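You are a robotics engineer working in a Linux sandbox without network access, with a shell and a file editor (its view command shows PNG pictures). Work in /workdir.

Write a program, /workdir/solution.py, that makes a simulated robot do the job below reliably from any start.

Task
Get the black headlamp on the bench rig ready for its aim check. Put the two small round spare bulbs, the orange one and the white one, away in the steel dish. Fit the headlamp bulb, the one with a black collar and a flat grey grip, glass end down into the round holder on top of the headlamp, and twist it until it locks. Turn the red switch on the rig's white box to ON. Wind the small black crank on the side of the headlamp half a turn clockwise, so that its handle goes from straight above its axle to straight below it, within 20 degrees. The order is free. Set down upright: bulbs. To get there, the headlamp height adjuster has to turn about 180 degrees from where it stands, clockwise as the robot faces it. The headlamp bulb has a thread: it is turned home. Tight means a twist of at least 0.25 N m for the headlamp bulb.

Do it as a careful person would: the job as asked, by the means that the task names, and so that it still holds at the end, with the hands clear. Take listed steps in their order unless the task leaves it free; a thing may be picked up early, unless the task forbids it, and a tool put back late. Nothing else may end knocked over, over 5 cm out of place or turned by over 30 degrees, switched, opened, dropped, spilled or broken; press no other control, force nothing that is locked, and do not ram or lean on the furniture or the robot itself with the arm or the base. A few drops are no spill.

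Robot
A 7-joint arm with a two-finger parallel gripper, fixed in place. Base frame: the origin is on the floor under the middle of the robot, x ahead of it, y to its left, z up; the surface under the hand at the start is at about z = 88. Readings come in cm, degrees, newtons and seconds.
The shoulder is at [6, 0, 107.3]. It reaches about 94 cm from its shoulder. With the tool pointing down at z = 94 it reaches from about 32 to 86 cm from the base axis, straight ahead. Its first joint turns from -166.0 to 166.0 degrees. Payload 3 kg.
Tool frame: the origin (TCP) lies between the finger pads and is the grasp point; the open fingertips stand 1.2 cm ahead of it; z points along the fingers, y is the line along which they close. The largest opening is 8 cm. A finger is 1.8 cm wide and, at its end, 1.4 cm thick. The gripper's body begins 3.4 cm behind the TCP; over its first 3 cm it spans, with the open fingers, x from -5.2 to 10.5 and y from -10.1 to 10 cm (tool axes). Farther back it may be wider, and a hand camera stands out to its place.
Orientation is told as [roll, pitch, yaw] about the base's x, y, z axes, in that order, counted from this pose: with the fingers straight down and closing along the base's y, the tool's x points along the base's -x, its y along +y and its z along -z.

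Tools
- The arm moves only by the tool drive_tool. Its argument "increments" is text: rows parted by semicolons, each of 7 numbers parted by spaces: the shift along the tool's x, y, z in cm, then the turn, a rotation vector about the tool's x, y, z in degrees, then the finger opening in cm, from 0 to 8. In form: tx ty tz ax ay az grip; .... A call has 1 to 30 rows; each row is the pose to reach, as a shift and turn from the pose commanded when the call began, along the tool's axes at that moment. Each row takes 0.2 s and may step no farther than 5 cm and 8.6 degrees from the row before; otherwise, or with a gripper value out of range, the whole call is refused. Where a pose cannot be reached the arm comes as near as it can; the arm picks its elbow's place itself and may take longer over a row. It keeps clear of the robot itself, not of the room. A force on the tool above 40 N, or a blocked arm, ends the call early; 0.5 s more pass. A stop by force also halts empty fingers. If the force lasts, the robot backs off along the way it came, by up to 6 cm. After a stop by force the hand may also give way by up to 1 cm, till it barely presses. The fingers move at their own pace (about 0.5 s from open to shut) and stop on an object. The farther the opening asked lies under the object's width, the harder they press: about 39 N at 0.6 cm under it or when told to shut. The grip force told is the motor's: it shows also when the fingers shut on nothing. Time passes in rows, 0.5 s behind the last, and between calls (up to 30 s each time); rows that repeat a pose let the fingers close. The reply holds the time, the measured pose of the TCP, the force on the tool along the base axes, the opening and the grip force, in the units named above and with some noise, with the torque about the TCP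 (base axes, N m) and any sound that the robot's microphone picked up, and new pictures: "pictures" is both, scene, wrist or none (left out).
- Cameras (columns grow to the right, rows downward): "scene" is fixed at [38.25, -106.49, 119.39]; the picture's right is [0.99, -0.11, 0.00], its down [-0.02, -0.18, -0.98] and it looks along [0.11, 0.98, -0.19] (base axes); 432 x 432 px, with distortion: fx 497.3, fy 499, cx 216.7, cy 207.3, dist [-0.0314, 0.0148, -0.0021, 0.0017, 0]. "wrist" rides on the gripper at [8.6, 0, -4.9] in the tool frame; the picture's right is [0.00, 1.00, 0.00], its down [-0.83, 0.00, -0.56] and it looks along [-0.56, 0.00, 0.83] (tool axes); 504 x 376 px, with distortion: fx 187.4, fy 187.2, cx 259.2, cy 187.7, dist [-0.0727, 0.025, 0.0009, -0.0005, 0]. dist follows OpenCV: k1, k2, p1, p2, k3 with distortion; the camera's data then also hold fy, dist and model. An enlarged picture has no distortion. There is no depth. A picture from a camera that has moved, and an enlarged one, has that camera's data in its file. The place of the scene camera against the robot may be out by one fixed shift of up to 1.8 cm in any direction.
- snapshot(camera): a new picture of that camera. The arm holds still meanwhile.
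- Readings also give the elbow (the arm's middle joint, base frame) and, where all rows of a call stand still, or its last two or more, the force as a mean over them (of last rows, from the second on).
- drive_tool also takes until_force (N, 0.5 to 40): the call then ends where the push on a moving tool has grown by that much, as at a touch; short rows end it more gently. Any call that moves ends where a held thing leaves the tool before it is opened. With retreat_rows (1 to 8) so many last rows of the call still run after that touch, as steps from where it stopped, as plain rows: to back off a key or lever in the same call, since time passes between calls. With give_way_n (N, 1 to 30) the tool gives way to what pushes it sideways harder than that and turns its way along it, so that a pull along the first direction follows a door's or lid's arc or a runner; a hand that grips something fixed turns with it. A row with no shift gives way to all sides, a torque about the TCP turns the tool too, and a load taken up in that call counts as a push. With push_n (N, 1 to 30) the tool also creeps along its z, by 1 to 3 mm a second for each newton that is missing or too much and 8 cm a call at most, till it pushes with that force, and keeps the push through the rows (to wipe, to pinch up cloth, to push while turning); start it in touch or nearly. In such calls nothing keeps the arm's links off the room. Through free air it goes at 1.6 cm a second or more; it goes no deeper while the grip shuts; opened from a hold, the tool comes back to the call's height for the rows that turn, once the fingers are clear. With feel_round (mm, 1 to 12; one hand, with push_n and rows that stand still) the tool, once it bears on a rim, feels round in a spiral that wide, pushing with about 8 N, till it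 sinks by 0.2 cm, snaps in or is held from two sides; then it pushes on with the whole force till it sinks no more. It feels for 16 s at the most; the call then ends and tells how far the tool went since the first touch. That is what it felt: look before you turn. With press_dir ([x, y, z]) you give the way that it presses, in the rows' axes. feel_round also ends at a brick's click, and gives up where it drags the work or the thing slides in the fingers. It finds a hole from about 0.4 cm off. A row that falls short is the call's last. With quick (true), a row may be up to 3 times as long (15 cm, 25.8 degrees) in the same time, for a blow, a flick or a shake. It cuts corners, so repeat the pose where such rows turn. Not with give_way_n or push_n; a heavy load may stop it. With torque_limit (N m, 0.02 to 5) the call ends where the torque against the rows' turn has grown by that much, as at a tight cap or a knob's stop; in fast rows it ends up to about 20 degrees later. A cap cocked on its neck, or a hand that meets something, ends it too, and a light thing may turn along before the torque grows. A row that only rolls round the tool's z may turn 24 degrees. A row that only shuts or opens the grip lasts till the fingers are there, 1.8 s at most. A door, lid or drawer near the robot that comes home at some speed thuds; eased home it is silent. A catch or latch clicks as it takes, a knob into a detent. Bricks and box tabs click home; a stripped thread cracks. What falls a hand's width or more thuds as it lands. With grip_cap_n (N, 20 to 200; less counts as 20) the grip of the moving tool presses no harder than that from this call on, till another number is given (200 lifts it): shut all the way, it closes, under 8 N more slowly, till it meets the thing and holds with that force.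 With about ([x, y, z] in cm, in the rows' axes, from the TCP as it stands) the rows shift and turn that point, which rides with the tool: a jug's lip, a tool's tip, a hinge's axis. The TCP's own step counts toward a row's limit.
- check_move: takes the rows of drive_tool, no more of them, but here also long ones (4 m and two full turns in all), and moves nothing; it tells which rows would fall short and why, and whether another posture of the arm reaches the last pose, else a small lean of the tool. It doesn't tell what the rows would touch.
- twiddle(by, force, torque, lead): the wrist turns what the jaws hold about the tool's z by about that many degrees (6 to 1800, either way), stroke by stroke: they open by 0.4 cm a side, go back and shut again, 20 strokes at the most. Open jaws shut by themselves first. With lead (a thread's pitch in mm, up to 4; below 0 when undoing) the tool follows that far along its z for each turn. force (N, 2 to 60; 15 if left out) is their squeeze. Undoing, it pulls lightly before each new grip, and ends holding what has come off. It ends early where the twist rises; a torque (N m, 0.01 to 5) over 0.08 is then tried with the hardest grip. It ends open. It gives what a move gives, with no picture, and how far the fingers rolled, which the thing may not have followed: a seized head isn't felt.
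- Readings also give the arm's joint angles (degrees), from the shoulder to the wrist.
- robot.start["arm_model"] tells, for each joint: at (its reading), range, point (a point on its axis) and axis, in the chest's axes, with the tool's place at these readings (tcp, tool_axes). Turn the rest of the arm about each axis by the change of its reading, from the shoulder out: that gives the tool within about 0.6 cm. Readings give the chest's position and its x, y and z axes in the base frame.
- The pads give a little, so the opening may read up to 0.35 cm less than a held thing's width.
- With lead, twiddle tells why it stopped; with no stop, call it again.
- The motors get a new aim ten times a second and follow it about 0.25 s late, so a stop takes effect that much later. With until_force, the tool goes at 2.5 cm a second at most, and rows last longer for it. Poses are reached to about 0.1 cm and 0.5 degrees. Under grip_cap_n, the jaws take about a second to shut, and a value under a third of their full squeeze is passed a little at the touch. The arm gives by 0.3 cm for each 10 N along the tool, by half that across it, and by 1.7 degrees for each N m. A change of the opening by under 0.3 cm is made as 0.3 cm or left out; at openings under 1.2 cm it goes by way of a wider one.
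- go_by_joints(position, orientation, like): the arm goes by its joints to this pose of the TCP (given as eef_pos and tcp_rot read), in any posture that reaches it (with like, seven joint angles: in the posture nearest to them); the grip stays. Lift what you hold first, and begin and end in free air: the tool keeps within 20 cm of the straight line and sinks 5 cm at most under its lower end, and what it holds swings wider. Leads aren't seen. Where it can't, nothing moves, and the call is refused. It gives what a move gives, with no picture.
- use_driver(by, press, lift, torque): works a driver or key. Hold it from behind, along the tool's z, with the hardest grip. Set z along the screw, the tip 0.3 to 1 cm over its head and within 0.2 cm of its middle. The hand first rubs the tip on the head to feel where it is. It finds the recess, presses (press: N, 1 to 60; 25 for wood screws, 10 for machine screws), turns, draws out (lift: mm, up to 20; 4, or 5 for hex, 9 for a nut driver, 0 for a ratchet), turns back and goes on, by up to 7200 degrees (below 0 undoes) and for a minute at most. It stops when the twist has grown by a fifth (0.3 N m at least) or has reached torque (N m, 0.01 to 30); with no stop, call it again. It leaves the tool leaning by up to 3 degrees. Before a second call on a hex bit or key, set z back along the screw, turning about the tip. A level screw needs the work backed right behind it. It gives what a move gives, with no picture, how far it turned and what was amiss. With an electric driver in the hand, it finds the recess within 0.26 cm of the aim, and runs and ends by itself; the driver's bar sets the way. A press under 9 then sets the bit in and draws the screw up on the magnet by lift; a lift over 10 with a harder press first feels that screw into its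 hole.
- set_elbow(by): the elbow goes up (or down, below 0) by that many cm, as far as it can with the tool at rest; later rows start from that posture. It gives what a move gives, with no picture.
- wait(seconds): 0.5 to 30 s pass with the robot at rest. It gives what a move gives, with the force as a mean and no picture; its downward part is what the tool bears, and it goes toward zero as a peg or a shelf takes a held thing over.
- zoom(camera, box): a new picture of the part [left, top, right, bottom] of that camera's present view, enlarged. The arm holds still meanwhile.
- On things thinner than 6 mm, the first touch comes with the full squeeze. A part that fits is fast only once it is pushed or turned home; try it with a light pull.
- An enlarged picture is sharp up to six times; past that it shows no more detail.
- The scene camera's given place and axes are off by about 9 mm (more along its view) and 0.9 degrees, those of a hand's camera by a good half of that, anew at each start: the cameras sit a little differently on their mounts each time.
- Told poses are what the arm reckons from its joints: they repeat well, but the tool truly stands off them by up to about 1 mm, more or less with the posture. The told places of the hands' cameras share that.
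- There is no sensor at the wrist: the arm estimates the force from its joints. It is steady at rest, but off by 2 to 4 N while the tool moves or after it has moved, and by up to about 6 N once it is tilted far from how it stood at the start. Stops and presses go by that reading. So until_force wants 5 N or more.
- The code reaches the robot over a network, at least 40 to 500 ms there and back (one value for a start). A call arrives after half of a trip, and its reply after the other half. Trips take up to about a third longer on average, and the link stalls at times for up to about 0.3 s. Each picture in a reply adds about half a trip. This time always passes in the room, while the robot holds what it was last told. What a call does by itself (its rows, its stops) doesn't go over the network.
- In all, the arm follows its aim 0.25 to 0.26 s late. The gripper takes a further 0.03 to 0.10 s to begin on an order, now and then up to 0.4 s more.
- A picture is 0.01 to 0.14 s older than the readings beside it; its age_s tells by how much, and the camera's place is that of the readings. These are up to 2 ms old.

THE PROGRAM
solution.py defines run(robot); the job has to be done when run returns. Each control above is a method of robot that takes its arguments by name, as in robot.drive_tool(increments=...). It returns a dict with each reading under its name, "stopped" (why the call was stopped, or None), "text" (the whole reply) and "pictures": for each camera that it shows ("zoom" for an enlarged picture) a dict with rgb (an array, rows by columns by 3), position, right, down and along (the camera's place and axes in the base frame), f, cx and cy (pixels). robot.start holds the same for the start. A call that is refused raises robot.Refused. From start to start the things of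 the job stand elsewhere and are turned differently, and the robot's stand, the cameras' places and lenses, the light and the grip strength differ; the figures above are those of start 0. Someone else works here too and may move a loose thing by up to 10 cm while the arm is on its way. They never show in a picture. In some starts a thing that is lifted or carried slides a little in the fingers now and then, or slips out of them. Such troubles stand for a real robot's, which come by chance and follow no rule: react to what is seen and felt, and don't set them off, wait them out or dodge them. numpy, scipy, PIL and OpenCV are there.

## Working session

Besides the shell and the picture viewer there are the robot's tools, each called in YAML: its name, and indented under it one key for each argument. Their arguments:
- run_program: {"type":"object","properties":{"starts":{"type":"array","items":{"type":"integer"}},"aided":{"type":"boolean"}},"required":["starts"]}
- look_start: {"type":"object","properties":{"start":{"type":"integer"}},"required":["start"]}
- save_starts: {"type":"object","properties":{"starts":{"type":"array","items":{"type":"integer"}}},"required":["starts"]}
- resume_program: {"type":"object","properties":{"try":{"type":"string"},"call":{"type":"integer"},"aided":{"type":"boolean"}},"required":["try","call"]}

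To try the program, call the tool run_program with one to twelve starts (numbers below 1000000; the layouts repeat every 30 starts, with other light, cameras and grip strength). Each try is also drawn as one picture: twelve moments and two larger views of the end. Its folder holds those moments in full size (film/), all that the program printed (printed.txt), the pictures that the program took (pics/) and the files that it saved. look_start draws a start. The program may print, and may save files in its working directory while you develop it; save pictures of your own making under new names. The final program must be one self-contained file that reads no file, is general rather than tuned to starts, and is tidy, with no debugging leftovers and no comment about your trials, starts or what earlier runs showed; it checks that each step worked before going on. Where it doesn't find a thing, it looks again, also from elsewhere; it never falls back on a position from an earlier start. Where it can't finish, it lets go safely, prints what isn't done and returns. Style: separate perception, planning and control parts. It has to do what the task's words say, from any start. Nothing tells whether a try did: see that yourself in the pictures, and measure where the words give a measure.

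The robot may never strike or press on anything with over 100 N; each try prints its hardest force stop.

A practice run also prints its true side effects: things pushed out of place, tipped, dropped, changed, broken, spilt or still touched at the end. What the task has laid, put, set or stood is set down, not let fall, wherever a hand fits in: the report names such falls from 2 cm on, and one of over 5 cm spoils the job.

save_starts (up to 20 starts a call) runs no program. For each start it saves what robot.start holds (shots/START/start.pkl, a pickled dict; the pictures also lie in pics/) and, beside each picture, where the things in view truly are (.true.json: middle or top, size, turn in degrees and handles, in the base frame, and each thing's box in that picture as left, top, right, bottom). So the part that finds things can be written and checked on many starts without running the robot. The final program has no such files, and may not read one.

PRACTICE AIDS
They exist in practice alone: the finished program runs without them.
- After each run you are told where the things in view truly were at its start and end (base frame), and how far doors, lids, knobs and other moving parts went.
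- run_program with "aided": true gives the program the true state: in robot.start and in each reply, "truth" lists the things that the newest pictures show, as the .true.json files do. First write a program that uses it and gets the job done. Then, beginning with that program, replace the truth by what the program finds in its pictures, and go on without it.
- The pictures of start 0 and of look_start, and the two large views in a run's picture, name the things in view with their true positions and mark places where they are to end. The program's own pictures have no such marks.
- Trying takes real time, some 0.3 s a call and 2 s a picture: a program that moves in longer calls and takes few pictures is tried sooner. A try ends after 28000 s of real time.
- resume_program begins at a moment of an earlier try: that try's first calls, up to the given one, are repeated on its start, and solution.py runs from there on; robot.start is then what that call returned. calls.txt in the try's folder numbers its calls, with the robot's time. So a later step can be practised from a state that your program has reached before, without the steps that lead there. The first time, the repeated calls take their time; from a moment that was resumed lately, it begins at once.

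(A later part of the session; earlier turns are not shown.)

```bash
cd /workdir; cat src/40_arm.py src/42_plan.py src/44_moves.py
```

```text
# ======================================================================================
# Planning
# ======================================================================================

def finger_spheres(opening):
    """Rows of x, y, z and radius, in the tool frame, that fill the fingers."""
    parts = ((0.45, 0.75, 0.5), (0.95, 0.75, 0.5), (0.7, -0.1, 0.65),
             (1.1, -1.2, 0.65), (1.7, -2.2, 0.65), (1.9, -3.1, 0.7))
    return np.array([(x, side * (opening / 2 + out), z, radius)
                     for side in (-1, 1) for x in (-0.45, 0.45) for out, z, radius in parts])


def hand_spheres():
    """The same for the gripper's body, its camera and the flange."""
    rows = [(x, y, -4.9, 1.5) for x in (-0.7, 0.7) for y in np.linspace(-8.6, 8.6, 13)]
    rows += [(0, y, z, radius) for z, radius in ((-6.6, 2.6), (-8.6, 3.0))
             for y in np.linspace(radius - 10.3, 10.3 - radius, 8)]
    rows += [(-4.9, y, z, 0.4) for y in np.linspace(-1.85, 1.85, 5) for z in (-4.55, -6.2, -7.8)]
    rows += [(*(turn(Y, 34) @ corner + (9.25, 0, -6.5)), 0.55)
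             for corner in itertools.product((-0.8, 0.8), repeat=3)]
    rows += [(7.2, 0, -7.5, 0.8), (5.8, 0, -8.2, 0.8), (4.4, 0, -8.9, 0.8)]
    rows += [(0, 0, z, 4.6) for z in (-13.5, -17, -20.7, -24.5)]
    rows += [(x, y, z, radius) for x in (-2.1, 0, 2.1)
             for y, z, radius in ((-5.6, -12.7, 2.1), (-7.8, -12.2, 1.5))]
    return np.array(rows + [(0, 8.6, -10.2, 2.0)])


HAND = hand_spheres()
NO_LOAD = np.empty((0, 4))
MAST = np.array([-14.5, 17.0, 0.0])


def sight_spheres(opening):
    """The parts of the hand that its camera sees."""
    return np.vstack([finger_spheres(opening), HAND[(HAND[:, 0] < 1) & (HAND[:, 2] > -7)]])


def placed(spheres, poses):
    """The spheres at each of the poses."""
    centres = np.array([pose(spheres[:, :3]) for pose in poses])
    return np.dstack([centres, np.broadcast_to(spheres[:, 3], centres.shape[:2])])


def carried(name, held):
    """The spheres of a thing whose pose in the tool frame is `held`."""
    return placed(KINDS[name].spheres, [held])[0]


def lowest(spheres):
    return (spheres[..., 2] - spheres[..., 3]).min(-1)


def outside(beyond):
    """Signed distance from a box, given how far a point lies beyond it along each axis."""
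    return np.linalg.norm(np.maximum(beyond, 0), axis=-1) + np.minimum(beyond.max(-1), 0)


class Kinematics:
    """The arm's chain, for trying a way before it is driven."""

    STRAIGHT_ELBOW = 27.0

    def __init__(self, start):
        model = start["arm_model"]
        chest = Pose(start["chest position"], np.transpose(start["chest axes"]))
        self.at = np.array(model["at"])
        self.low, self.high = np.transpose(model["range"])
        self.low[3] = self.STRAIGHT_ELBOW
        self.points = chest(model["point"])
        self.axes = unit(model["axis"]) @ chest.R.T
        tool_axes = Rotation.from_matrix(np.transpose(model["tool_axes"])).as_matrix()
        self.tool = chest @ Pose(model["tcp"], tool_axes)
        self.shoulder = self.points[0]

    def chain(self, joints):
        """The tool's pose, and a point and the direction of each joint's axis."""
        turns = from_rotvec(self.axes * (joints - self.at)[:, None])
        R, p = np.eye(3), np.zeros(3)
        points, axes = np.empty((7, 3)), np.empty((7, 3))
        for k in range(7):
            points[k], axes[k] = R @ self.points[k] + p, R @ self.axes[k]
            R = R @ turns[k]
            p = points[k] - R @ self.points[k]
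        return Pose(p, R) @ self.tool, points, axes

    def jacobian(self, joints):
        tool, points, axes = self.chain(joints)
        return tool, np.vstack([np.cross(axes, tool.p - points).T / 50, axes.T])

    def follow(self, joints, goal):
        """The joints that reach a nearby pose with the least motion, or None."""
        for _ in range(12):
            tool, J = self.jacobian(joints)
            error = np.append((goal.p - tool.p) / 50, np.radians(rotvec(goal.R @ tool.R.T)))
            if np.abs(error).max() < 1e-3:
                return joints
            step = J.T @ np.linalg.solve(J @ J.T + 1e-4 * np.eye(6), error)
            joints = joints + np.degrees(step) * min(1.0, 0.3 / np.abs(step).max())
        return None

    def track(self, joints, poses):
        """The joints at each of the poses in turn, or None if one is out of reach."""
        track = []
        for pose in poses:
            joints = self.follow(joints, pose)
            if joints is None or self.margin(joints) < 0:
                return None
            track.append(joints)
        return track

    def plain_posture(self, goal):
        """Joints for a pose with the elbow up over the arm's plane, or None."""
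        joints = np.array([heading(goal.p - self.shoulder), -10, 0, 110, 0, 80, 0])
        tool = self.chain(joints)[0]
        joints[6] -= wrap(heading(goal.R[:, 1]) - heading(tool.R[:, 1]))
        for pose in subdivide([self.chain(joints)[0], goal], 10, 15):
            joints = self.follow(joints, pose)
            if joints is None:
                return None
        middle = (self.low[6] + self.high[6]) / 2
        return np.append(joints[:6], middle + wrap(joints[6] - middle))

    def swivels(self, joints, goal, steps=5):
        """These joints, then others for the same pose with the elbow ever farther out."""
        yield joints
        way = np.linalg.svd(self.jacobian(joints)[1])[2][-1]
        fronts = [(joints, way), (joints, -way)]
        for _ in range(steps):
            reached, fronts = fronts, []
            for joints, last_way in reached:
                way = np.linalg.svd(self.jacobian(joints)[1])[2][-1]
                way *= np.sign(way @ last_way)
                joints = self.follow(joints + 20 * way, goal)
                if joints is not None:
                    fronts.append((joints, way))
                    yield joints

    def margin(self, joints):
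        """Degrees left to the nearest joint limit or to the stretched elbow."""
        return min((joints - self.low).min(), (self.high - joints).min())

    def agility(self, joints):
        """How readily the tool moves in its worst direction; 0 in a singular posture."""
        return np.linalg.svd(self.jacobian(joints)[1], compute_uv=False)[-1]

    def link_spheres(self, joints):
        """Spheres that fill the wrist, the forearm and the elbow."""
        _, points, axes = self.chain(joints)
        wrist, along, side = points[5], axes[4], axes[5]
        parts = ((0, -0.8, 5.0), (0, 4, 5.2), (0, 8.2, 5.0), (6, 9, 3.4), (11, 8.3, 3.4),
                 (17, 5, 4.6), (22, 0, 5.8), (30, 0, 5.8))
        rows = [(*(wrist - back * along + out * side), radius) for back, out, radius in parts]
        return np.array(rows + [(*points[3], 8.5), (*(points[0] + 24 * axes[2]), 6.5)])


def crank_handle(angle, x):
    """The handle's axis at depth x, with the crank wound clockwise from straight up."""
    return x * X + CRANK_AXLE * (Y + Z) + CRANK_RADIUS * turn(X, angle)[:, 2]


class Room:
    """The rig with what stands round it, as obstacles."""

    def __init__(self, rig, shoulder):
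        self.things, self.last_places, self.crank = {}, {}, 0.0
        self.tubes = {"robot": Tube(Pose(shoulder * (X + Y)), 10.0, shoulder[2] + 6),
                      "mast": Tube(Pose(MAST), 3.0, 165.0),
                      "mast head": Tube(Pose(MAST + 152 * Z), 10.0, 16.0)}
        self.set_rig(rig)

    def set_rig(self, rig):
        self.rig = rig
        self.tubes["holder"] = Tube(rig @ Pose(100 * Z), HOLDER_RADIUS, HOLDER_TOP - 100)
        self.tubes["switch"] = Tube(rig @ Pose(SWITCH_AXLE, turn(Y, -90)), 2.0, 2.9)
        self.tubes["hub"] = Tube(rig @ Pose(CRANK_AXLE, turn(Y, -90)), 1.35, 2.9)
        self.set_crank(self.crank)

    def set_crank(self, angle):
        self.crank = angle
        root = Pose(crank_handle(angle, CRANK_AXLE[0]), turn(Y, -90))
        self.tubes["handle"] = Tube(self.rig @ root, HANDLE_RADIUS, CRANK_AXLE[0] - HANDLE_X[0])

    def put(self, name, pose):
        """Notes where a thing is; the dish takes along what lies in it."""
        if name == "dish":
            for spare in filter(self.is_put_away, SPARES):
                self.put(spare, self.things[spare].shifted(pose.p - self.last_places["dish"]))
        hull = KINDS[name].hull
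        self.things[name], self.tubes[name] = pose, replace(hull, frame=pose @ hull.frame)
        self.note_place(name, pose.p)

    def note_place(self, name, place):
        self.last_places.update(dict.fromkeys(forms(name), place))

    def remove(self, name):
        self.things.pop(name, None)
        self.tubes.pop(name, None)

    def in_dish(self, points):
        dish = self.last_places.get("dish", np.full(3, np.inf))
        return np.linalg.norm((points - dish)[..., :2], axis=-1) < DISH_BORE

    def is_put_away(self, name):
        return name in self.things and bool(self.in_dish(self.things[name].p))

    def floor(self):
        """The height above which the hand is clear of loose things, wherever they are."""
        bulb = self.things.get("headlamp bulb")
        fitted = bulb is not None and bulb.p[2] > SEAT_Z - 1
        return BENCH_Z + (DISH_HEIGHT if fitted else TAB_TOP) + 0.5

    def gaps(self, spheres, ignore=()):
        """The distance of each sphere from each obstacle."""
        centres, radii, gaps = spheres[..., :3], spheres[..., 3], {}
        in_rig = self.rig.inv()(centres)
        for name, (low, high) in FIXTURES.items():
            if name not in ignore:
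                gaps[name] = outside(np.maximum(low - in_rig, in_rig - high)) - radii
        for name, tube in self.tubes.items():
            if name not in ignore:
                x, y, z = np.moveaxis(tube.frame.inv()(centres), -1, 0)
                r = np.hypot(x, y)
                bore = tube.bore + tube.flare * z / tube.length if tube.bore else -np.inf
                across = np.maximum(r - tube.radius, bore - r)
                gaps[name] = outside(np.stack([across, np.maximum(-z, z - tube.length)], -1)) - radii
        return gaps

    def clearance(self, spheres, ignore=()):
        """The least gap within each set of spheres."""
        return np.min([gap.min(-1) for gap in self.gaps(spheres, ignore).values()], 0)

    def is_free(self, points, ignore):
        """Whether there is room for a small thing at each of the points."""
        spheres = np.column_stack([points, np.full(len(points), 0.4)])
        return self.clearance(spheres[:, None], ignore) > 0

    def support(self, points):
        """The height of what a small thing would lie on at each of the points."""
        x, y, _ = np.moveaxis(self.rig.inv()(points), -1, 0)
        height = BENCH_Z + DISH_FLOOR * self.in_dish(points)
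        for low, high in (FIXTURES["rig plate"], FIXTURES["blue plate"]):
            height = np.where((x > low[0]) & (y > low[1]) & (y < high[1]), high[2], height)
        return height

    def hides(self, eye, points):
        """Whether one of the big boxes lies between a camera and each point."""
        eye, points = self.rig.inv()(eye), self.rig.inv()(points)
        hidden = np.zeros(points.shape[:-1], bool)
        for name in ("white box", "headlamp", "blue box", "blue controls"):
            low, high = ((np.array(corner) - eye) / (points - eye + 1e-9) for corner in FIXTURES[name])
            enters, leaves = np.minimum(low, high).max(-1), np.maximum(low, high).min(-1)
            hidden |= (enters < leaves) & (enters < 1) & (leaves > 0)
        return hidden



# ---- Choosing among manoeuvres, and the way to them ----------------------------------

@dataclass
class Leg:
    """Poses to go through: the opening, what fingers and load may touch, and what moves along."""
    poses: list
    opening: float
    touches: tuple = ()
    load: np.ndarray = field(default_factory=lambda: NO_LOAD)
    moves: tuple = ()


@dataclass
class Manoeuvre:
    """Legs that begin at a stage in free air."""
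    stage: Pose
    legs: list
    cost: float = 0.0
    joints: np.ndarray = None
    clearance: float = 0.0

    def moved(self, in_room=Pose(), in_hand=Pose()):
        """The same manoeuvre after its object has moved in the room or in the hand."""
        legs = [replace(leg, poses=[in_room @ pose @ in_hand.inv() for pose in leg.poses]) for leg in self.legs]
        return replace(self, stage=in_room @ self.stage @ in_hand.inv(), legs=legs)


def joint_distance(a, b):
    """Degrees between postures; the wrist's joints count less, as they move less."""
    return np.linalg.norm((a - b) * (1, 1, 0.8, 0.8, 0.5, 0.5, 0.35), axis=-1)


class Planner:
    """Tries motions on a model of the arm and the room; it shuns the stages in `snags`."""

    LEAST_CLEARANCE, GOOD_CLEARANCE, TRAVEL_CLEARANCE = 0.3, 1.5, 2.5
    LEAST_MARGIN, GOOD_MARGIN = 4.0, 18.0
    GOOD_AGILITY = 0.14

    def __init__(self, arm, room):
        self.arm, self.room = arm, room
        self.snags = []

    def hand_clearance(self, poses, opening, touches=(), load=NO_LOAD, moves=()):
        """The clearance of the hand and its load at each pose."""
        front = np.vstack([finger_spheres(opening), load])
        return np.minimum(self.room.clearance(placed(HAND, poses), moves),
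                          self.room.clearance(placed(front, poses), touches + moves))

    def link_clearance(self, track):
        return self.room.clearance(np.array([self.arm.link_spheres(q) for q in track])).min()

    def strain(self, clearance, margin=np.inf, agility=np.inf):
        """The cost of coming near things, joint limits or singular postures."""
        if clearance < self.LEAST_CLEARANCE or margin < self.LEAST_MARGIN:
            return np.inf
        return (4 * max(self.GOOD_CLEARANCE - clearance, 0) ** 2
                + (max(self.GOOD_MARGIN - margin, 0) / 8) ** 2
                + (max(self.GOOD_AGILITY - agility, 0) / 0.05) ** 2)

    def sweep(self, manoeuvre):
        """The poses along a manoeuvre, and the hand's least clearance there."""
        poses, clearance = [manoeuvre.stage], np.inf
        for leg in manoeuvre.legs:
            more = subdivide([poses[-1], *leg.poses], 1.5, 8.0)
            gaps = self.hand_clearance([poses[-1], *more], leg.opening, leg.touches, leg.load, leg.moves)
            poses, clearance = poses + more, min(clearance, gaps.min())
        return poses, clearance

    def arm_strain(self, joints, poses):
        track = self.arm.track(joints, [*poses[:-1:2], poses[-1]])
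        if track is None:
            return np.inf
        return self.strain(self.link_clearance(track) - 0.3, min(map(self.arm.margin, track)),
                           min(map(self.arm.agility, track)))

    def posture(self, poses):
        """The best joints to begin these poses with, and their strain."""
        best, least = None, np.inf
        plain = self.arm.plain_posture(poses[0])
        for rank, joints in enumerate([] if plain is None else self.arm.swivels(plain, poses[0])):
< truncated lines 340-394 >
...es(opening), load])

        def room_at(track):
            spheres = placed(parts, [self.arm.chain(joints)[0] for joints in track])
            links = np.array([self.arm.link_spheres(joints) for joints in track])
            return spheres, np.array([self.room.clearance(spheres) - self.TRAVEL_CLEARANCE,
                                      self.room.clearance(links) - self.TRAVEL_CLEARANCE,
                                      lowest(spheres) - self.room.floor()])

        ends, at_ends = room_at([first, last])

        def is_clear(a, b):
            spheres, spare = room_at(np.linspace(a, b, int(joint_distance(a, b) / 3) + 2))
            away = np.linalg.norm(spheres[:, None] - ends, axis=-1).max(-1)
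            wanted = np.minimum(at_ends[:, None] - 0.3 + 0.05 * away, 0).min(-1)
            return bool(np.all(spare >= wanted))

        return is_clear

    def route(self, first, last, opening, load):
        """Postures by which the joints can swing from the first to the last, or None."""
        is_clear = self.swing_test(first, last, opening, load)
        if is_clear(first, last):
            return [first, last]
        nodes = np.array([first, last, *self.detours(first), *self.detours(last), *self.hubs()])
        lengths = joint_distance(nodes, nodes[:, None]) + 15
        is_open = functools.cache(lambda i, j: is_clear(nodes[i], nodes[j]))
        while True:
            following = dijkstra(lengths, indices=1, return_predecessors=True)[1]
            path = [0]
            while following[path[-1]] >= 0:
                path.append(following[path[-1]])
            shut = next((link for link in itertools.pairwise(path) if not is_open(*sorted(link))), None)
            if shut is None:
                return list(nodes[path]) if len(path) > 1 else None
            lengths[shut] = lengths[shut[::-1]] = np.inf

# ---- The manoeuvres of the job -------------------------------------------------------

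def by_cost(options, cost):
    return sorted(((cost(*option), *option) for option in itertools.product(*options)))


def ways_out(rig, pose, rise):
    """Costs and pairs of poses, the nearer first, by which to leave a place low on the bench."""
    back, out = -pose.R[:, 2], -rig.R[:, 0]
    yield 0.0, pose.shifted(3 * back), pose.shifted(rise * back / back[2])
    yield 0.2, pose.shifted(3 * Z), pose.shifted(rise * Z)
    yield 0.4, pose.shifted(2.7 * Z), pose.shifted(rise * Z + 7 * out)


def spare_flip_costs(planner, name):
    """What it costs to lay a spare bulb in the dish, when it is taken from one end or the other."""
    releases = {flip: planner.choose(spare_releases(planner, name, tool_pose(0.3 * Z, flip).inv(),
                                                    planner.room.things["dish"])) for flip in (0, 180)}
    return {flip: release.cost / 2 if release else 10.0 for flip, release in releases.items()}


def spare_grasps(planner, name, flip_costs, bulb):
    """Ways to take a spare bulb across its globe."""
    opening, touches = 2 * GLOBE_RADIUS + 1.5, ("bench", name)
    options = by_cost(
        [flip_costs, range(-36, 37, 9), range(-36, 37, 9), range(-12, 13, 4)],
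        lambda flip, skew, lean, side: flip_costs[flip] + (skew / 14) ** 2 + (lean / 18) ** 2 + (side / 9) ** 2)
    grasps = []
    for _, flip, skew, lean, side in options:
        pose = tool_pose(bulb.p, heading(bulb.R[:, 0]) + skew + flip, lean)
        pose = pose.turned(pose.R[:, 0], side)
        rise = bulb.p[2] - GLOBE_RADIUS + 0.3 - lowest(placed(finger_spheres(opening), [pose]))[0]
        grasps.append(pose.shifted(rise * pose.R[:, 2] / pose.R[2, 2]))
    roomy = planner.hand_clearance(grasps, opening, touches) > planner.LEAST_CLEARANCE + 0.1
    deep = np.array([grasp.inv()(bulb.p)[2] < 0.95 for grasp in grasps])
    for (cost, *_), grasp in itertools.compress(zip(options, grasps), roomy & deep):
        for extra, near, stage in ways_out(planner.room.rig, grasp, 8.0):
            yield Manoeuvre(stage, [Leg([near, grasp], opening, touches)], cost + extra)


def rise_over(spheres, others):
    """How far each set of spheres has to rise to rest on the others."""
    apart = spheres[..., None, :] - others
    reach = (spheres[..., None, 3] + others[:, 3]) ** 2 - apart[..., 0] ** 2 - apart[..., 1] ** 2
    return np.where(reach > 0, np.sqrt(np.abs(reach)) - apart[..., 2], -5.0).max((-1, -2))


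def rakes(planner, name, bulb):
    """Ways to draw a lying bulb out of a corner, with a fingertip of the open hand hooked behind it.

    The bite is how far the fingertip reaches down behind the bulb; with too little, the bulb rolls.
    """
    rig, body, touches = planner.room.rig, carried(name, bulb), ("bench", name)
    out, across, radius = -rig.R[:, 0], rig.R[:, 1], KINDS[name].rest_height

    def hooks(tries):
        poses = [rig @ tool_pose(rig.inv()(bulb.p) + (x, y, 0), azimuth, lean) @ Pose(R=turn(X, side))
                 for x, y, azimuth, lean, side in tries]
        fingers = placed(finger_spheres(8), poses)
        rises = [rise_over(fingers + np.append(pull * out, 0), body) for pull in np.arange(0, 2.5, 0.4)]
        rise = np.maximum(rises[0], bulb.p[2] - radius + 0.3 - lowest(fingers))
        return [pose.shifted(up * Z) for pose, up in zip(poses, rise)], np.max(rises[1:], 0) - rise

    def merit(tries):
        poses, bites = hooks(tries)
        spare = planner.hand_clearance(poses, 8, touches) - planner.LEAST_CLEARANCE - 0.1
        tips = np.array([pose(Z - 4 * np.sign(pose.R[:, 1] @ out) * Y) for pose in poses])
        off_middle = np.abs((tips - body[:, :3].mean(0)) @ across)
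        askew = np.array([pose.R[:, 1] @ across for pose in poses]) ** 2
        return (np.interp(bites, (-5, 0.32, 0.8), (-25, 0.6, 0.9)) - 0.25 * off_middle - 0.5 * askew
                + np.minimum(10 * spare, 0.4 * np.minimum(spare, 0.8)))

    guesses = list(itertools.product((-5, -4, -3), (-1.5, 0, 1.5), range(-90, 121, 15), (0, 12, 24), (-8, 0, 8)))
    (hook,), (bite,) = hooks([climb(merit, guesses, (0.8, 0.8, 10, 6, 5), 14, 240, 0.8)[0]])
    for cost, pull in enumerate((12, 8, 5, 3) if bite > 0.2 else ()):
        above, end = hook.shifted((bulb.p[2] + radius + 1.8 - hook.p[2]) * Z), hook.shifted(pull * out)
        yield Manoeuvre(above.shifted(7 * out + 5 * Z),
                        [Leg([above.shifted(4 * out), above], 8, touches),
                         Leg([hook, end], 8, touches), Leg([end.shifted(4 * Z)], 8, touches)], cost)


def spare_releases(planner, name, held, dish):
    """Ways to lay a spare bulb level on the dish's floor, with room left for the other."""
    room, load, width = planner.room, carried(name, held), 2 * GLOBE_RADIUS
    first = not any(map(room.is_put_away, SPARES))
    options = by_cost([(2.9, 2.4, 1.7), range(0, 360, 30), range(0, 360, 45), (0, 0.5, 1)],
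                      lambda out, bearing, skew, righted: first * (5 * (2.9 - out) + 2 * (skew != 180)) + 2 * righted)
    front, tools = np.vstack([finger_spheres(width + 1), load]), []
    for _, out, bearing, skew, righted in options:
        tool = dish @ upright(turn(Z, bearing) @ (out, 0, 0), bearing + skew) @ Pose(1.1 * X) @ held.inv()
        tool = tool.toward(tool_pose(tool.p, heading(tool.R[:, 1]) - 90), righted) if righted else tool
        tools.append(tool.shifted((BENCH_Z + DISH_FLOOR + 0.1 - lowest(placed(front, [tool]))[0]) * Z))
    gaps = planner.hand_clearance(tools, width + 1, ("bench",), load)
    for k in np.argsort([option[0] + planner.strain(gap) for option, gap in zip(options, gaps)])[:100]:
        stage = tools[k].shifted((room.floor() + 0.3 - BENCH_Z - DISH_FLOOR) * Z)
        yield Manoeuvre(stage, [Leg([tools[k]], width, ("bench",), load), Leg([stage], width + 1, ("bench",))],
                        options[k][0] + planner.strain(gaps[k]))


def rest_poses(name):
    """Costs and poses in which to leave a thing; the fallen bulb is stood up, else laid handy for that."""
    lying = [(0, upright(KINDS[name].rest_height * Z, yaw)) for yaw in range(0, 360, 45)]
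    if name != "fallen bulb":
        return lying
    return ([(0, upright(np.zeros(3), yaw) @ LAID.inv()) for yaw in range(0, 360, 45)]
            + [(10, pose) for _, pose in lying[2::4]])


def bench_rests(room, name, held):
    """Ways to set a held thing down on a free part of the bench."""
    width, load, rests = KINDS[name].grip_width, carried(name, held), rest_poses(name)
    options = by_cost([(-28, -33, -38), range(-20, 31, 5), range(len(rests))],
                      lambda x, y, k: ((x + 33) / 8) ** 2 + ((y - 5) / 15) ** 2 + rests[k][0])
    for cost, x, y, k in options:
        place = room.rig @ Pose((x, y, BENCH_Z)) @ rests[k][1]
        if room.clearance(np.array([[*place.p, 4.0]]), ("bench",)) > 0 and not room.in_dish(place.p):
            tool = place @ held.inv()
            stage = tool.shifted((room.floor() + 0.3 - BENCH_Z) * Z)
            yield Manoeuvre(stage, [Leg([tool], width, ("bench",), load), Leg([stage], width + 2, ("bench",))], cost)


def collar_grasps(rig, bulb):
    """Ways to take the fallen bulb by its collar; best from the end with the grip, to stand it up."""
    def cost(slant, flip, side):
        handy = slant < 50 and not flip
        return (((slant - 40) / 8) ** 2 if handy else 6 + ((slant - 90) / 30) ** 2) + (side / 12) ** 2

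    for base, slant, flip, side in by_cost([(35, 40, 46, 60, 75, 90, 105, 120), (0, 180), range(-20, 21, 10)], cost):
        grasp = bulb @ tool_pose(np.zeros(3), 180, 90 - slant, 180 + flip).turned(X, side) @ Pose(-0.6 * Z)
        for extra, near, stage in ways_out(rig, grasp, 8.0):
            yield Manoeuvre(stage, [Leg([near, grasp], 2 * COLLAR_RADIUS + 1.6, moves=("fallen bulb",))], base + extra)


def bulb_grip(lean):
    """The tool's pose on the headlamp bulb's flat grip, in that bulb's frame."""
    tip = 1.2 * np.cos(np.radians(lean)) + 0.9 * np.sin(np.radians(lean))
    return tool_pose((COLLAR_Z[1] + 0.3 + tip) * Z, 0, lean)


def squared(held):
    """The headlamp bulb's pose in the tool frame once the jaws have set its grip between them."""
    pose = held.turned(held.R[:, 2], wrap(heading(held.R[1]) - 90, 180))
    return Pose(pose.p * (X + Z), pose.R)


def bulb_fittings(rig, held):
    """Ways to lower the headlamp bulb into its holder, to twist it and to let it go."""
    load, touches = carried("headlamp bulb", held), ("holder", "headlamp", "headlamp bulb")
    for cost, azimuth in by_cost([range(26, 75, 3)], lambda azimuth: ((azimuth - 50) / 40) ** 2):
        seated = rig @ upright(SEAT_Z * Z, azimuth + 90 - heading(held.R[1])) @ held.inv()
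        twist = [seated.turned(Z, -angle, rig.p) for angle in np.linspace(0, MOST_TWIST, 9)]
        yield Manoeuvre(seated.shifted((HOLDER_TOP + 2 - SEAT_Z) * Z),
                        [Leg(twist, TAB_THICKNESS, touches, load),
                         Leg([twist[-1].shifted(4 * Z)], TAB_THICKNESS + 2.4, touches)], cost)


def bulb_lean_costs(planner):
    """The leans of the hand at which the headlamp bulb can be fitted, and what each costs."""
    fittings = {lean: planner.choose(bulb_fittings(planner.room.rig, bulb_grip(lean).inv()))
                for lean in (20, 28, 35, 42, 48)}
    return {lean: fitting.cost + (lean / 25) ** 2 for lean, fitting in fittings.items() if fitting}


def bulb_grasps(lean_costs, bulb):
    """Ways to take the standing headlamp bulb at one of the leans; the jaws turn it square."""
    options = by_cost([lean_costs, (0, 180), (0, -8, 8, -16, 16)],
                      lambda lean, flip, skew: lean_costs[lean] + (skew / 8) ** 2)
    for cost, lean, flip, skew in options:
        grasp = bulb @ upright(np.zeros(3), flip + skew) @ bulb_grip(lean)
        yield Manoeuvre(grasp.shifted(7 * Z), [Leg([grasp], TAB_THICKNESS + 2.8, ("headlamp bulb",))], cost)


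def switch_turns(rig, angle):
    """Ways to take the switch's bar and turn it to ON; the jaws may begin to turn it as they shut."""
    options = by_cost([range(5, 66, 10), (0.7, 1.1, 0.3), (-16.5, -16.9), (0, 10)],
                      lambda lean, up, x, lead: ((lean - 35) / 15) ** 2 + (up - 0.7) ** 2 - 2 * (x + 16.5) + lead / 10)
    for cost, lean, up, x, lead in options:
        square = tool_pose(x * X + SWITCH_AXLE * (Y + Z) + up * Z, 0, lean)
        arc = [rig @ square.turned(X, roll, SWITCH_AXLE)
               for roll in np.linspace(angle + lead, SWITCH_ON + 3, 10)]
        stage, away = (pose @ Pose(-5 * Z) for pose in (arc[0], arc[-1]))
        yield Manoeuvre(stage, [Leg(arc[:1], 4.0, ("switch",)), Leg(arc, SWITCH_THICKNESS, ("switch",)),
                                Leg([away], 4.0, ("switch",))], cost)


def crank_strokes(rig, angle, stroke):
    """Ways to take the crank's handle and wind it on by a stroke, rolling with it."""
    options = by_cost([range(15, 76, 10), range(-30, 31, 10)],
                      lambda lean, offset: ((lean - 45) / 20) ** 2 + (offset / 15) ** 2)
    opening = 2 * HANDLE_RADIUS + 2.4
    for cost, lean, offset in options:
        grip = tool_pose(crank_handle(angle, -20.0), 0, lean).turned(X, offset - stroke / 2)
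        arc = [rig @ grip.turned(X, part, CRANK_AXLE) for part in np.linspace(0, stroke, 13)]
        stage, away = (pose @ Pose(-5.5 * Z) for pose in (arc[0], arc[-1]))
        yield Manoeuvre(stage, [Leg(arc[:1], opening, ("handle",)), Leg(arc, 2 * HANDLE_RADIUS, moves=("handle",)),
                                Leg([away], opening, moves=("handle",))], cost)


# Places (rig frame), azimuths and leans from which the hand camera looks.
SURVEY = (((-38, -8, 124), 0, 10), ((-38, -28, 112), 55, 0), ((-36, -14, 106), 85, 15),
          ((-36, -8, 112), 0, -22), ((-36, 2, 108), 0, 22), ((-38, 22, 112), -60, 0),
          ((-38, 8, 106), -95, 15), ((-34, 16, 122), 0, -5))
OUTSKIRTS = (((-38, 38, 116), 0, 0), ((-38, 56, 118), 30, 0), ((-24, 12, 112), 0, 10),
             ((-24, -18, 112), 0, 10), ((-36, -38, 112), 0, 0), ((-36, -56, 114), -30, 0))
OVER_CRANK = ((-16, 0, 120), 0, 15)
OVER_HOLDER = ((-8, -10, 118), 45, 20)
BEFORE_SWITCH = ((-24, -34, 104), 0, 35)


def lookouts(start):
    """High poses to look out from, ever farther to both sides of where the hand began."""
    for aside in (0, -40, 0, 40, 80, 40, 0, -40, -80):
        bearing = np.clip(heading(start.p) + aside, -100, 90)
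        yield tool_pose(turn(Z, bearing) @ (48, 0, 131), bearing, 28)


def station_over(rig, point):
    """A station from which the hand camera looks down on a point."""
    x, y, _ = rig.inv()(point)
    return (min(x, -29) + 1, y, 104), 0, 0


def stations(rig, station, opening):
    """A pose to look from, and stand-ins for it near by."""
    pose = rig @ tool_pose(*station)
    options = [(0, 4, -4, 8, -8), (0, 4, 9), (0, -25, 25, -50, 50)]
    for cost, x, z, yaw in by_cost(options, lambda x, z, yaw: (x * x + z * z) / 30 + (yaw / 25) ** 2):
        yield Manoeuvre(pose.turned(Z, yaw).shifted(rig.R @ (x, 0, z)), [Leg([], opening)], cost)
```

```bash
cd /workdir; sed -n 75,140p src/42_plan.py; cat src/60_driver.py src/62_pilot.py src/64_scout.py
```

```text
            return np.inf
        return self.strain(self.link_clearance(track) - 0.3, min(map(self.arm.margin, track)),
                           min(map(self.arm.agility, track)))

    def posture(self, poses):
        """The best joints to begin these poses with, and their strain."""
        best, least = None, np.inf
        plain = self.arm.plain_posture(poses[0])
        for rank, joints in enumerate([] if plain is None else self.arm.swivels(plain, poses[0])):
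            if least <= 0.2 * rank:
                break
            strain = 0.2 * rank + self.arm_strain(joints, poses)
            if strain < least:
                best, least = joints, strain
        return best, least

    def choose(self, manoeuvres, patience=20):
        """The manoeuvre of least cost and strain; they have to come by rising cost."""
        best, least, rated = None, np.inf, []

        def settle(bound):
            nonlocal best, least, patience
            rated.sort(key=lambda entry: entry[0])
            while rated and rated[0][0] <= bound and rated[0][0] < least - 0.2 and patience > 0:
                cost, manoeuvre, poses = rated.pop(0)
                manoeuvre.joints, strain = self.posture(poses)
                patience -= 1 if best else 0.25
                if cost + strain < least:
                    best, least = manoeuvre, cost + strain

        for manoeuvre in manoeuvres:
            if manoeuvre.cost >= least - 0.2 or patience <= 0:
                break
            if any(manoeuvre.stage.is_near(stage, 0.5, 4) for stage in self.snags):
                continue
            poses, manoeuvre.clearance = self.sweep(manoeuvre)
            rated.append((manoeuvre.cost + self.strain(manoeuvre.clearance), manoeuvre, poses))
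            settle(manoeuvre.cost + 0.5)
        settle(1e3)
        return best and replace(best, cost=least)

    def detours(self, joints):
        """Postures near these joints: with the elbow swung, or the hand drawn back or raised."""
        pose, out = self.arm.chain(joints)[0], -self.room.rig.R[:, 0]
        yield from (other for other in self.arm.swivels(joints, pose, 7) if self.arm.margin(other) > 0)
        for way, length in itertools.product((-pose.R[:, 2], Z, out, unit(Z + out)), (6, 16)):
            track = self.arm.track(joints, subdivide([pose, pose.shifted(length * way)], 6, 10))
            if track:
                yield track[-1]

    def hubs(self):
        """Postures with the hand high over the bench."""
        for y, z, lean in itertools.product((-25, 0, 20), (112, 128), (0, 25)):
            joints = self.arm.plain_posture(self.room.rig @ tool_pose((-34, y, z), 0, lean))
            if joints is not None and self.arm.margin(joints) > self.LEAST_MARGIN:
                yield joints

    def swing_test(self, first, last, opening, load):
        """A test of whether the joints can go straight from one posture to another.

        The arm has to keep well clear of things and above the loose ones, except that near
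        the first and the last posture it needs little more room than it has there.
        """
        parts = np.vstack([HAND, finger_spheres(opening), load])

        def room_at(track):

# ======================================================================================
# Control
# ======================================================================================

GENTLE_GRIP, FULL_GRIP = 20, 200


class Driver:
    """The robot's controls, in terms of poses in the base frame."""

    def __init__(self, robot):
        self.robot = robot
        self.opening, self.load = 8.0, NO_LOAD
        self.read(robot.start)
        self.aim = self.pose
        self.lens = View(robot.start["pictures"]["wrist"], hand=self.in_sight())
        self.camera, self.mount = self.pose.inv() @ self.lens.told, Pose()

    def call(self, control, **arguments):
        try:
            return getattr(self.robot, control)(**arguments)
        except self.robot.Refused as refusal:
            raise Failed(f"{control} was refused ({refusal})") from None

    def read(self, reply):
        angles = Rotation.from_euler("xyz", reply["tcp_rot"], degrees=True)
        self.pose = Pose(reply["eef_pos"], angles.as_matrix() @ FINGERS_DOWN)
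        self.joints = np.array(reply["joint angles"])
        self.gap = reply["finger_gap"]
        self.stopped = reply["stopped"]

    def drive(self, rows, opening=None, **options):
        """Drives through closely spaced poses; tells whether it came to the last one."""
        if opening is not None:
            self.opening = float(np.clip(opening, 0, 8))
        for first in range(0, len(rows), 30):
            part = rows[first:first + 30]
            steps = [self.aim.inv() @ pose for pose in part]
            text = ";".join(" ".join(f"{n:.3f}" for n in (*s.p, *rotvec(s.R), self.opening))
                            for s in steps)
            self.read(self.call("drive_tool", increments=text, **options))
            if not self.stopped and not self.pose.is_near(part[-1], 1.5, 6):
                self.stopped = "it fell short"
            self.aim = self.pose if self.stopped else part[-1]
            if self.stopped:
                return False
        return True

    def move(self, *goals, step=4.0, swing=7.5, rest=0, **options):
        """Drives straight from goal to goal, by at most `step` and `swing` a row."""
        rows = subdivide([self.aim, *goals], step, swing)
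        return self.drive(rows + rows[-1:] * rest, **options)

    def settle(self, goal, within=0.06):
        """Takes out what is left of the error to a goal in free air."""
        for _ in range(3):
            if self.pose.is_near(goal, within, 6 * within):
                break
            self.aim = self.pose
            self.move(goal, step=1.0, rest=1)

    def set_fingers(self, opening, **options):
        self.drive([self.aim] * 2, opening, **options)

    def swing(self, joints, goal):
        """Goes by the joints to a posture near by, in which the tool has the goal's pose."""
        angles = Rotation.from_matrix(goal.R @ FINGERS_DOWN).as_euler("xyz", degrees=True)
        self.read(self.call("go_by_joints", position=goal.p.tolist(),
                            orientation=angles.tolist(), like=joints.tolist()))
        self.aim = self.pose if self.stopped else goal
        if self.stopped:
            raise Failed(f"the arm stopped on its way ({self.stopped})")

    def in_sight(self):
        """The spheres that block the hand camera's sight."""
        return placed(np.vstack([sight_spheres(self.gap), self.load]), [self.pose])[0]

    def look(self):
        return View(self.call("snapshot", camera="wrist")["pictures"]["wrist"], self.mount, self.in_sight())

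    def enlarge(self, point, radius, in_hand=False):
        """An enlarged picture of a ball round a point."""
        lens, local = self.lens, (self.pose @ self.camera @ self.mount).inv()(point)
        half = radius * lens.focal[0] / max(local[2], 1.0) * lens.size / lens.size.min()
        half = np.clip(half, lens.size / 14, lens.size / 2)
        middle = np.clip(lens.project(lens.pose(local)), half, lens.size - half)
        box = np.round(np.append(middle - half, middle + half)).astype(int).tolist()
        picture = self.call("zoom", camera="wrist", box=box)["pictures"]["zoom"]
        return View(picture, self.mount, () if in_hand else self.in_sight())



class Pilot:
    """Takes the hand through free air to where a manoeuvre begins."""

    STRIDE = 30.0

    def __init__(self, driver, planner):
        self.driver, self.planner = driver, planner

    def begin(self, manoeuvres, purpose):
        """Chooses a manoeuvre, and goes to its stage in the posture from which it can be done."""
        driver, planner = self.driver, self.planner
        manoeuvre = planner.choose(manoeuvres)
        if manoeuvre is None:
            raise Cramped(f"the hand has no room to {purpose}")
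        route = planner.route(driver.joints, manoeuvre.joints, max(driver.opening, driver.gap), driver.load)
        if route is None:
            planner.snags.append(manoeuvre.stage)
            raise Failed(f"there is no clear way to {purpose}")
        stops = [joints for a, b in itertools.pairwise(route)
                 for joints in np.linspace(a, b, int(joint_distance(a, b) / self.STRIDE) + 2)[1:]]
        for joints in stops[:-1]:
            self.swing(joints, planner.arm.chain(joints)[0])
        self.swing(manoeuvre.joints, manoeuvre.stage)
        return manoeuvre

    def swing(self, joints, goal):
        links = self.planner.arm.link_spheres
        self.driver.swing(joints, goal)
        if np.abs(links(self.driver.joints) - links(joints)).max() > 5:
            raise Failed("the arm took another posture than it was asked to")

def find_bearings(driver):
    """Looks out from high up till the rig is seen; tells roughly where it stands."""
    views = [driver.lens]
    for pose in lookouts(driver.pose):
        if driver.move(pose):
            views.append(driver.look())
        if len(views) > 3:
            rig, quality = find_rig(views)
            if quality > 0.45:
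                return rig
    raise Failed("the rig was not found")


class Scout:
    """Moves the hand camera about, and keeps the model of the room up to date."""

    def __init__(self, pilot):
        self.pilot, self.driver, self.room = pilot, pilot.driver, pilot.planner.room
        self.surveys = 0

    def go(self, station):
        self.pilot.begin(stations(self.room.rig, station, max(self.driver.gap, self.driver.opening)), "look")

    def survey(self, tour=SURVEY):
        """Pictures from a tour of stations, and from somewhat other places each time."""
        aside = (0, 6, -6)[self.surveys % 3]
        self.surveys += tour is SURVEY
        views = []
        for place, azimuth, lean in tour:
            with contextlib.suppress(Failed):
                self.go((place + aside * Y, azimuth, lean))
                views.append(self.driver.look())
        return views or [self.driver.look()]

    def set_up(self):
        """Calibrates the camera, measures the rig and finds the loose things."""
        driver, room, views = self.driver, self.room, []
        for _ in range(3):
            latest = self.survey()
            views = views[-4:] + latest
            if calibrate_mount(views, room.rig) < 40:
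                continue
            driver.mount = views[0].mount
            room.set_rig(find_rig(views)[0])
            holder = [self.close_up(station, HOLDER_TOP * Z, 4.0) for station in (OVER_CRANK, OVER_HOLDER)]
            rig = measure_rig(room.rig, [self.close_up(BEFORE_SWITCH, SWITCH_AXLE, 6.0)], holder)
            if rig is not None:
                room.set_rig(rig)
                for name in (*SPARES, "dish", "headlamp bulb"):
                    self.note(name, find(name, latest, room))
                return
        raise Failed("the rig could not be measured")

    def close_up(self, station, point, radius):
        self.go(station)
        return self.driver.enlarge(self.room.rig(point), radius)

    def note(self, name, sightings):
        """Puts the first of the sightings of a thing into the model; tells whether there is one."""
        for form in forms(name):
            self.room.remove(form)
        if sightings:
            self.room.put(sightings[0].name, sightings[0].pose)
        return bool(sightings)

    def close_look(self, guess):
        corners = guess.pose(np.vstack([part.corners for part in KINDS[guess.name].parts]))
        middle = corners.mean(0)
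        view = self.driver.enlarge(middle, np.linalg.norm(corners - middle, axis=1).max() + 1.5)
        return recognise(guess, [view], self.room)

    def glance(self, name):
        """Looks for a thing from where the hand is: first at its last place, then all round."""
        room = self.room
        seen = [self.close_look(Sighting(form, room.things[form])) for form in forms(name) if form in room.things]
        if not any(sighting and sighting.quality > SURE_FIT for sighting in seen):
            seen += map(self.close_look, find(name, [self.driver.look()], room))
        return self.note(name, best_first(filter(None, seen)))

    def look_down(self, name, place):
        with contextlib.suppress(Failed):
            self.go(station_over(self.room.rig, place))
        return self.glance(name)

    def search(self, name):
        """Finds a thing anew: from over the place where it last was, else on the whole bench."""
        if name in self.room.last_places and self.look_down(name, self.room.last_places[name]):
            return
        for tour in (SURVEY, OUTSKIRTS):
            for sighting in find(name, self.survey(tour), self.room):
                self.note(name, [sighting])
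                if self.look_down(name, sighting.pose.p):
                    return
        raise Failed(f"the {name} was not found")

    def locate(self, name):
        """The form in which a thing lies about; it is searched for if that is not known."""
        if self.room.things.keys().isdisjoint(forms(name)):
            self.search(name)
        return next(form for form in forms(name) if form in self.room.things)

    def bulb_in_hand(self, held):
        """How the headlamp bulb now sits in the fingers, or None."""
        driver = self.driver
        return held_bulb(driver.enlarge((driver.pose @ held)(3 * Z), 4.5, in_hand=True), driver.pose, held)

    def read_angle(self, what, station, part, axle, angles):
        """How far a part stands turned about its axle; it is looked at from up to three places."""
        place, azimuth, lean = station
        reach = np.linalg.norm(part.corners, axis=1).max()
        for aside in (0, 4, -4):
            view = self.close_up((place + aside * Y, azimuth, lean), axle - 3 * X, max(reach - 3, 5))
            angle = axle_angle([view], part, self.room.rig @ Pose(axle), angles)
            if angle is not None:
                return angle
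        raise Failed(f"the {what} could not be made out")

    def switch_angle(self):
        return self.read_angle("switch", BEFORE_SWITCH, POINTER, SWITCH_AXLE, (SWITCH_OFF, -15, 15, SWITCH_ON))

    def crank_angle(self):
        room = self.room
        angle = self.read_angle("crank", OVER_CRANK, HANDLE, CRANK_AXLE, room.crank + np.arange(-30, 31, 15))
        room.set_crank(room.crank + wrap(angle - room.crank))
        return room.crank
```

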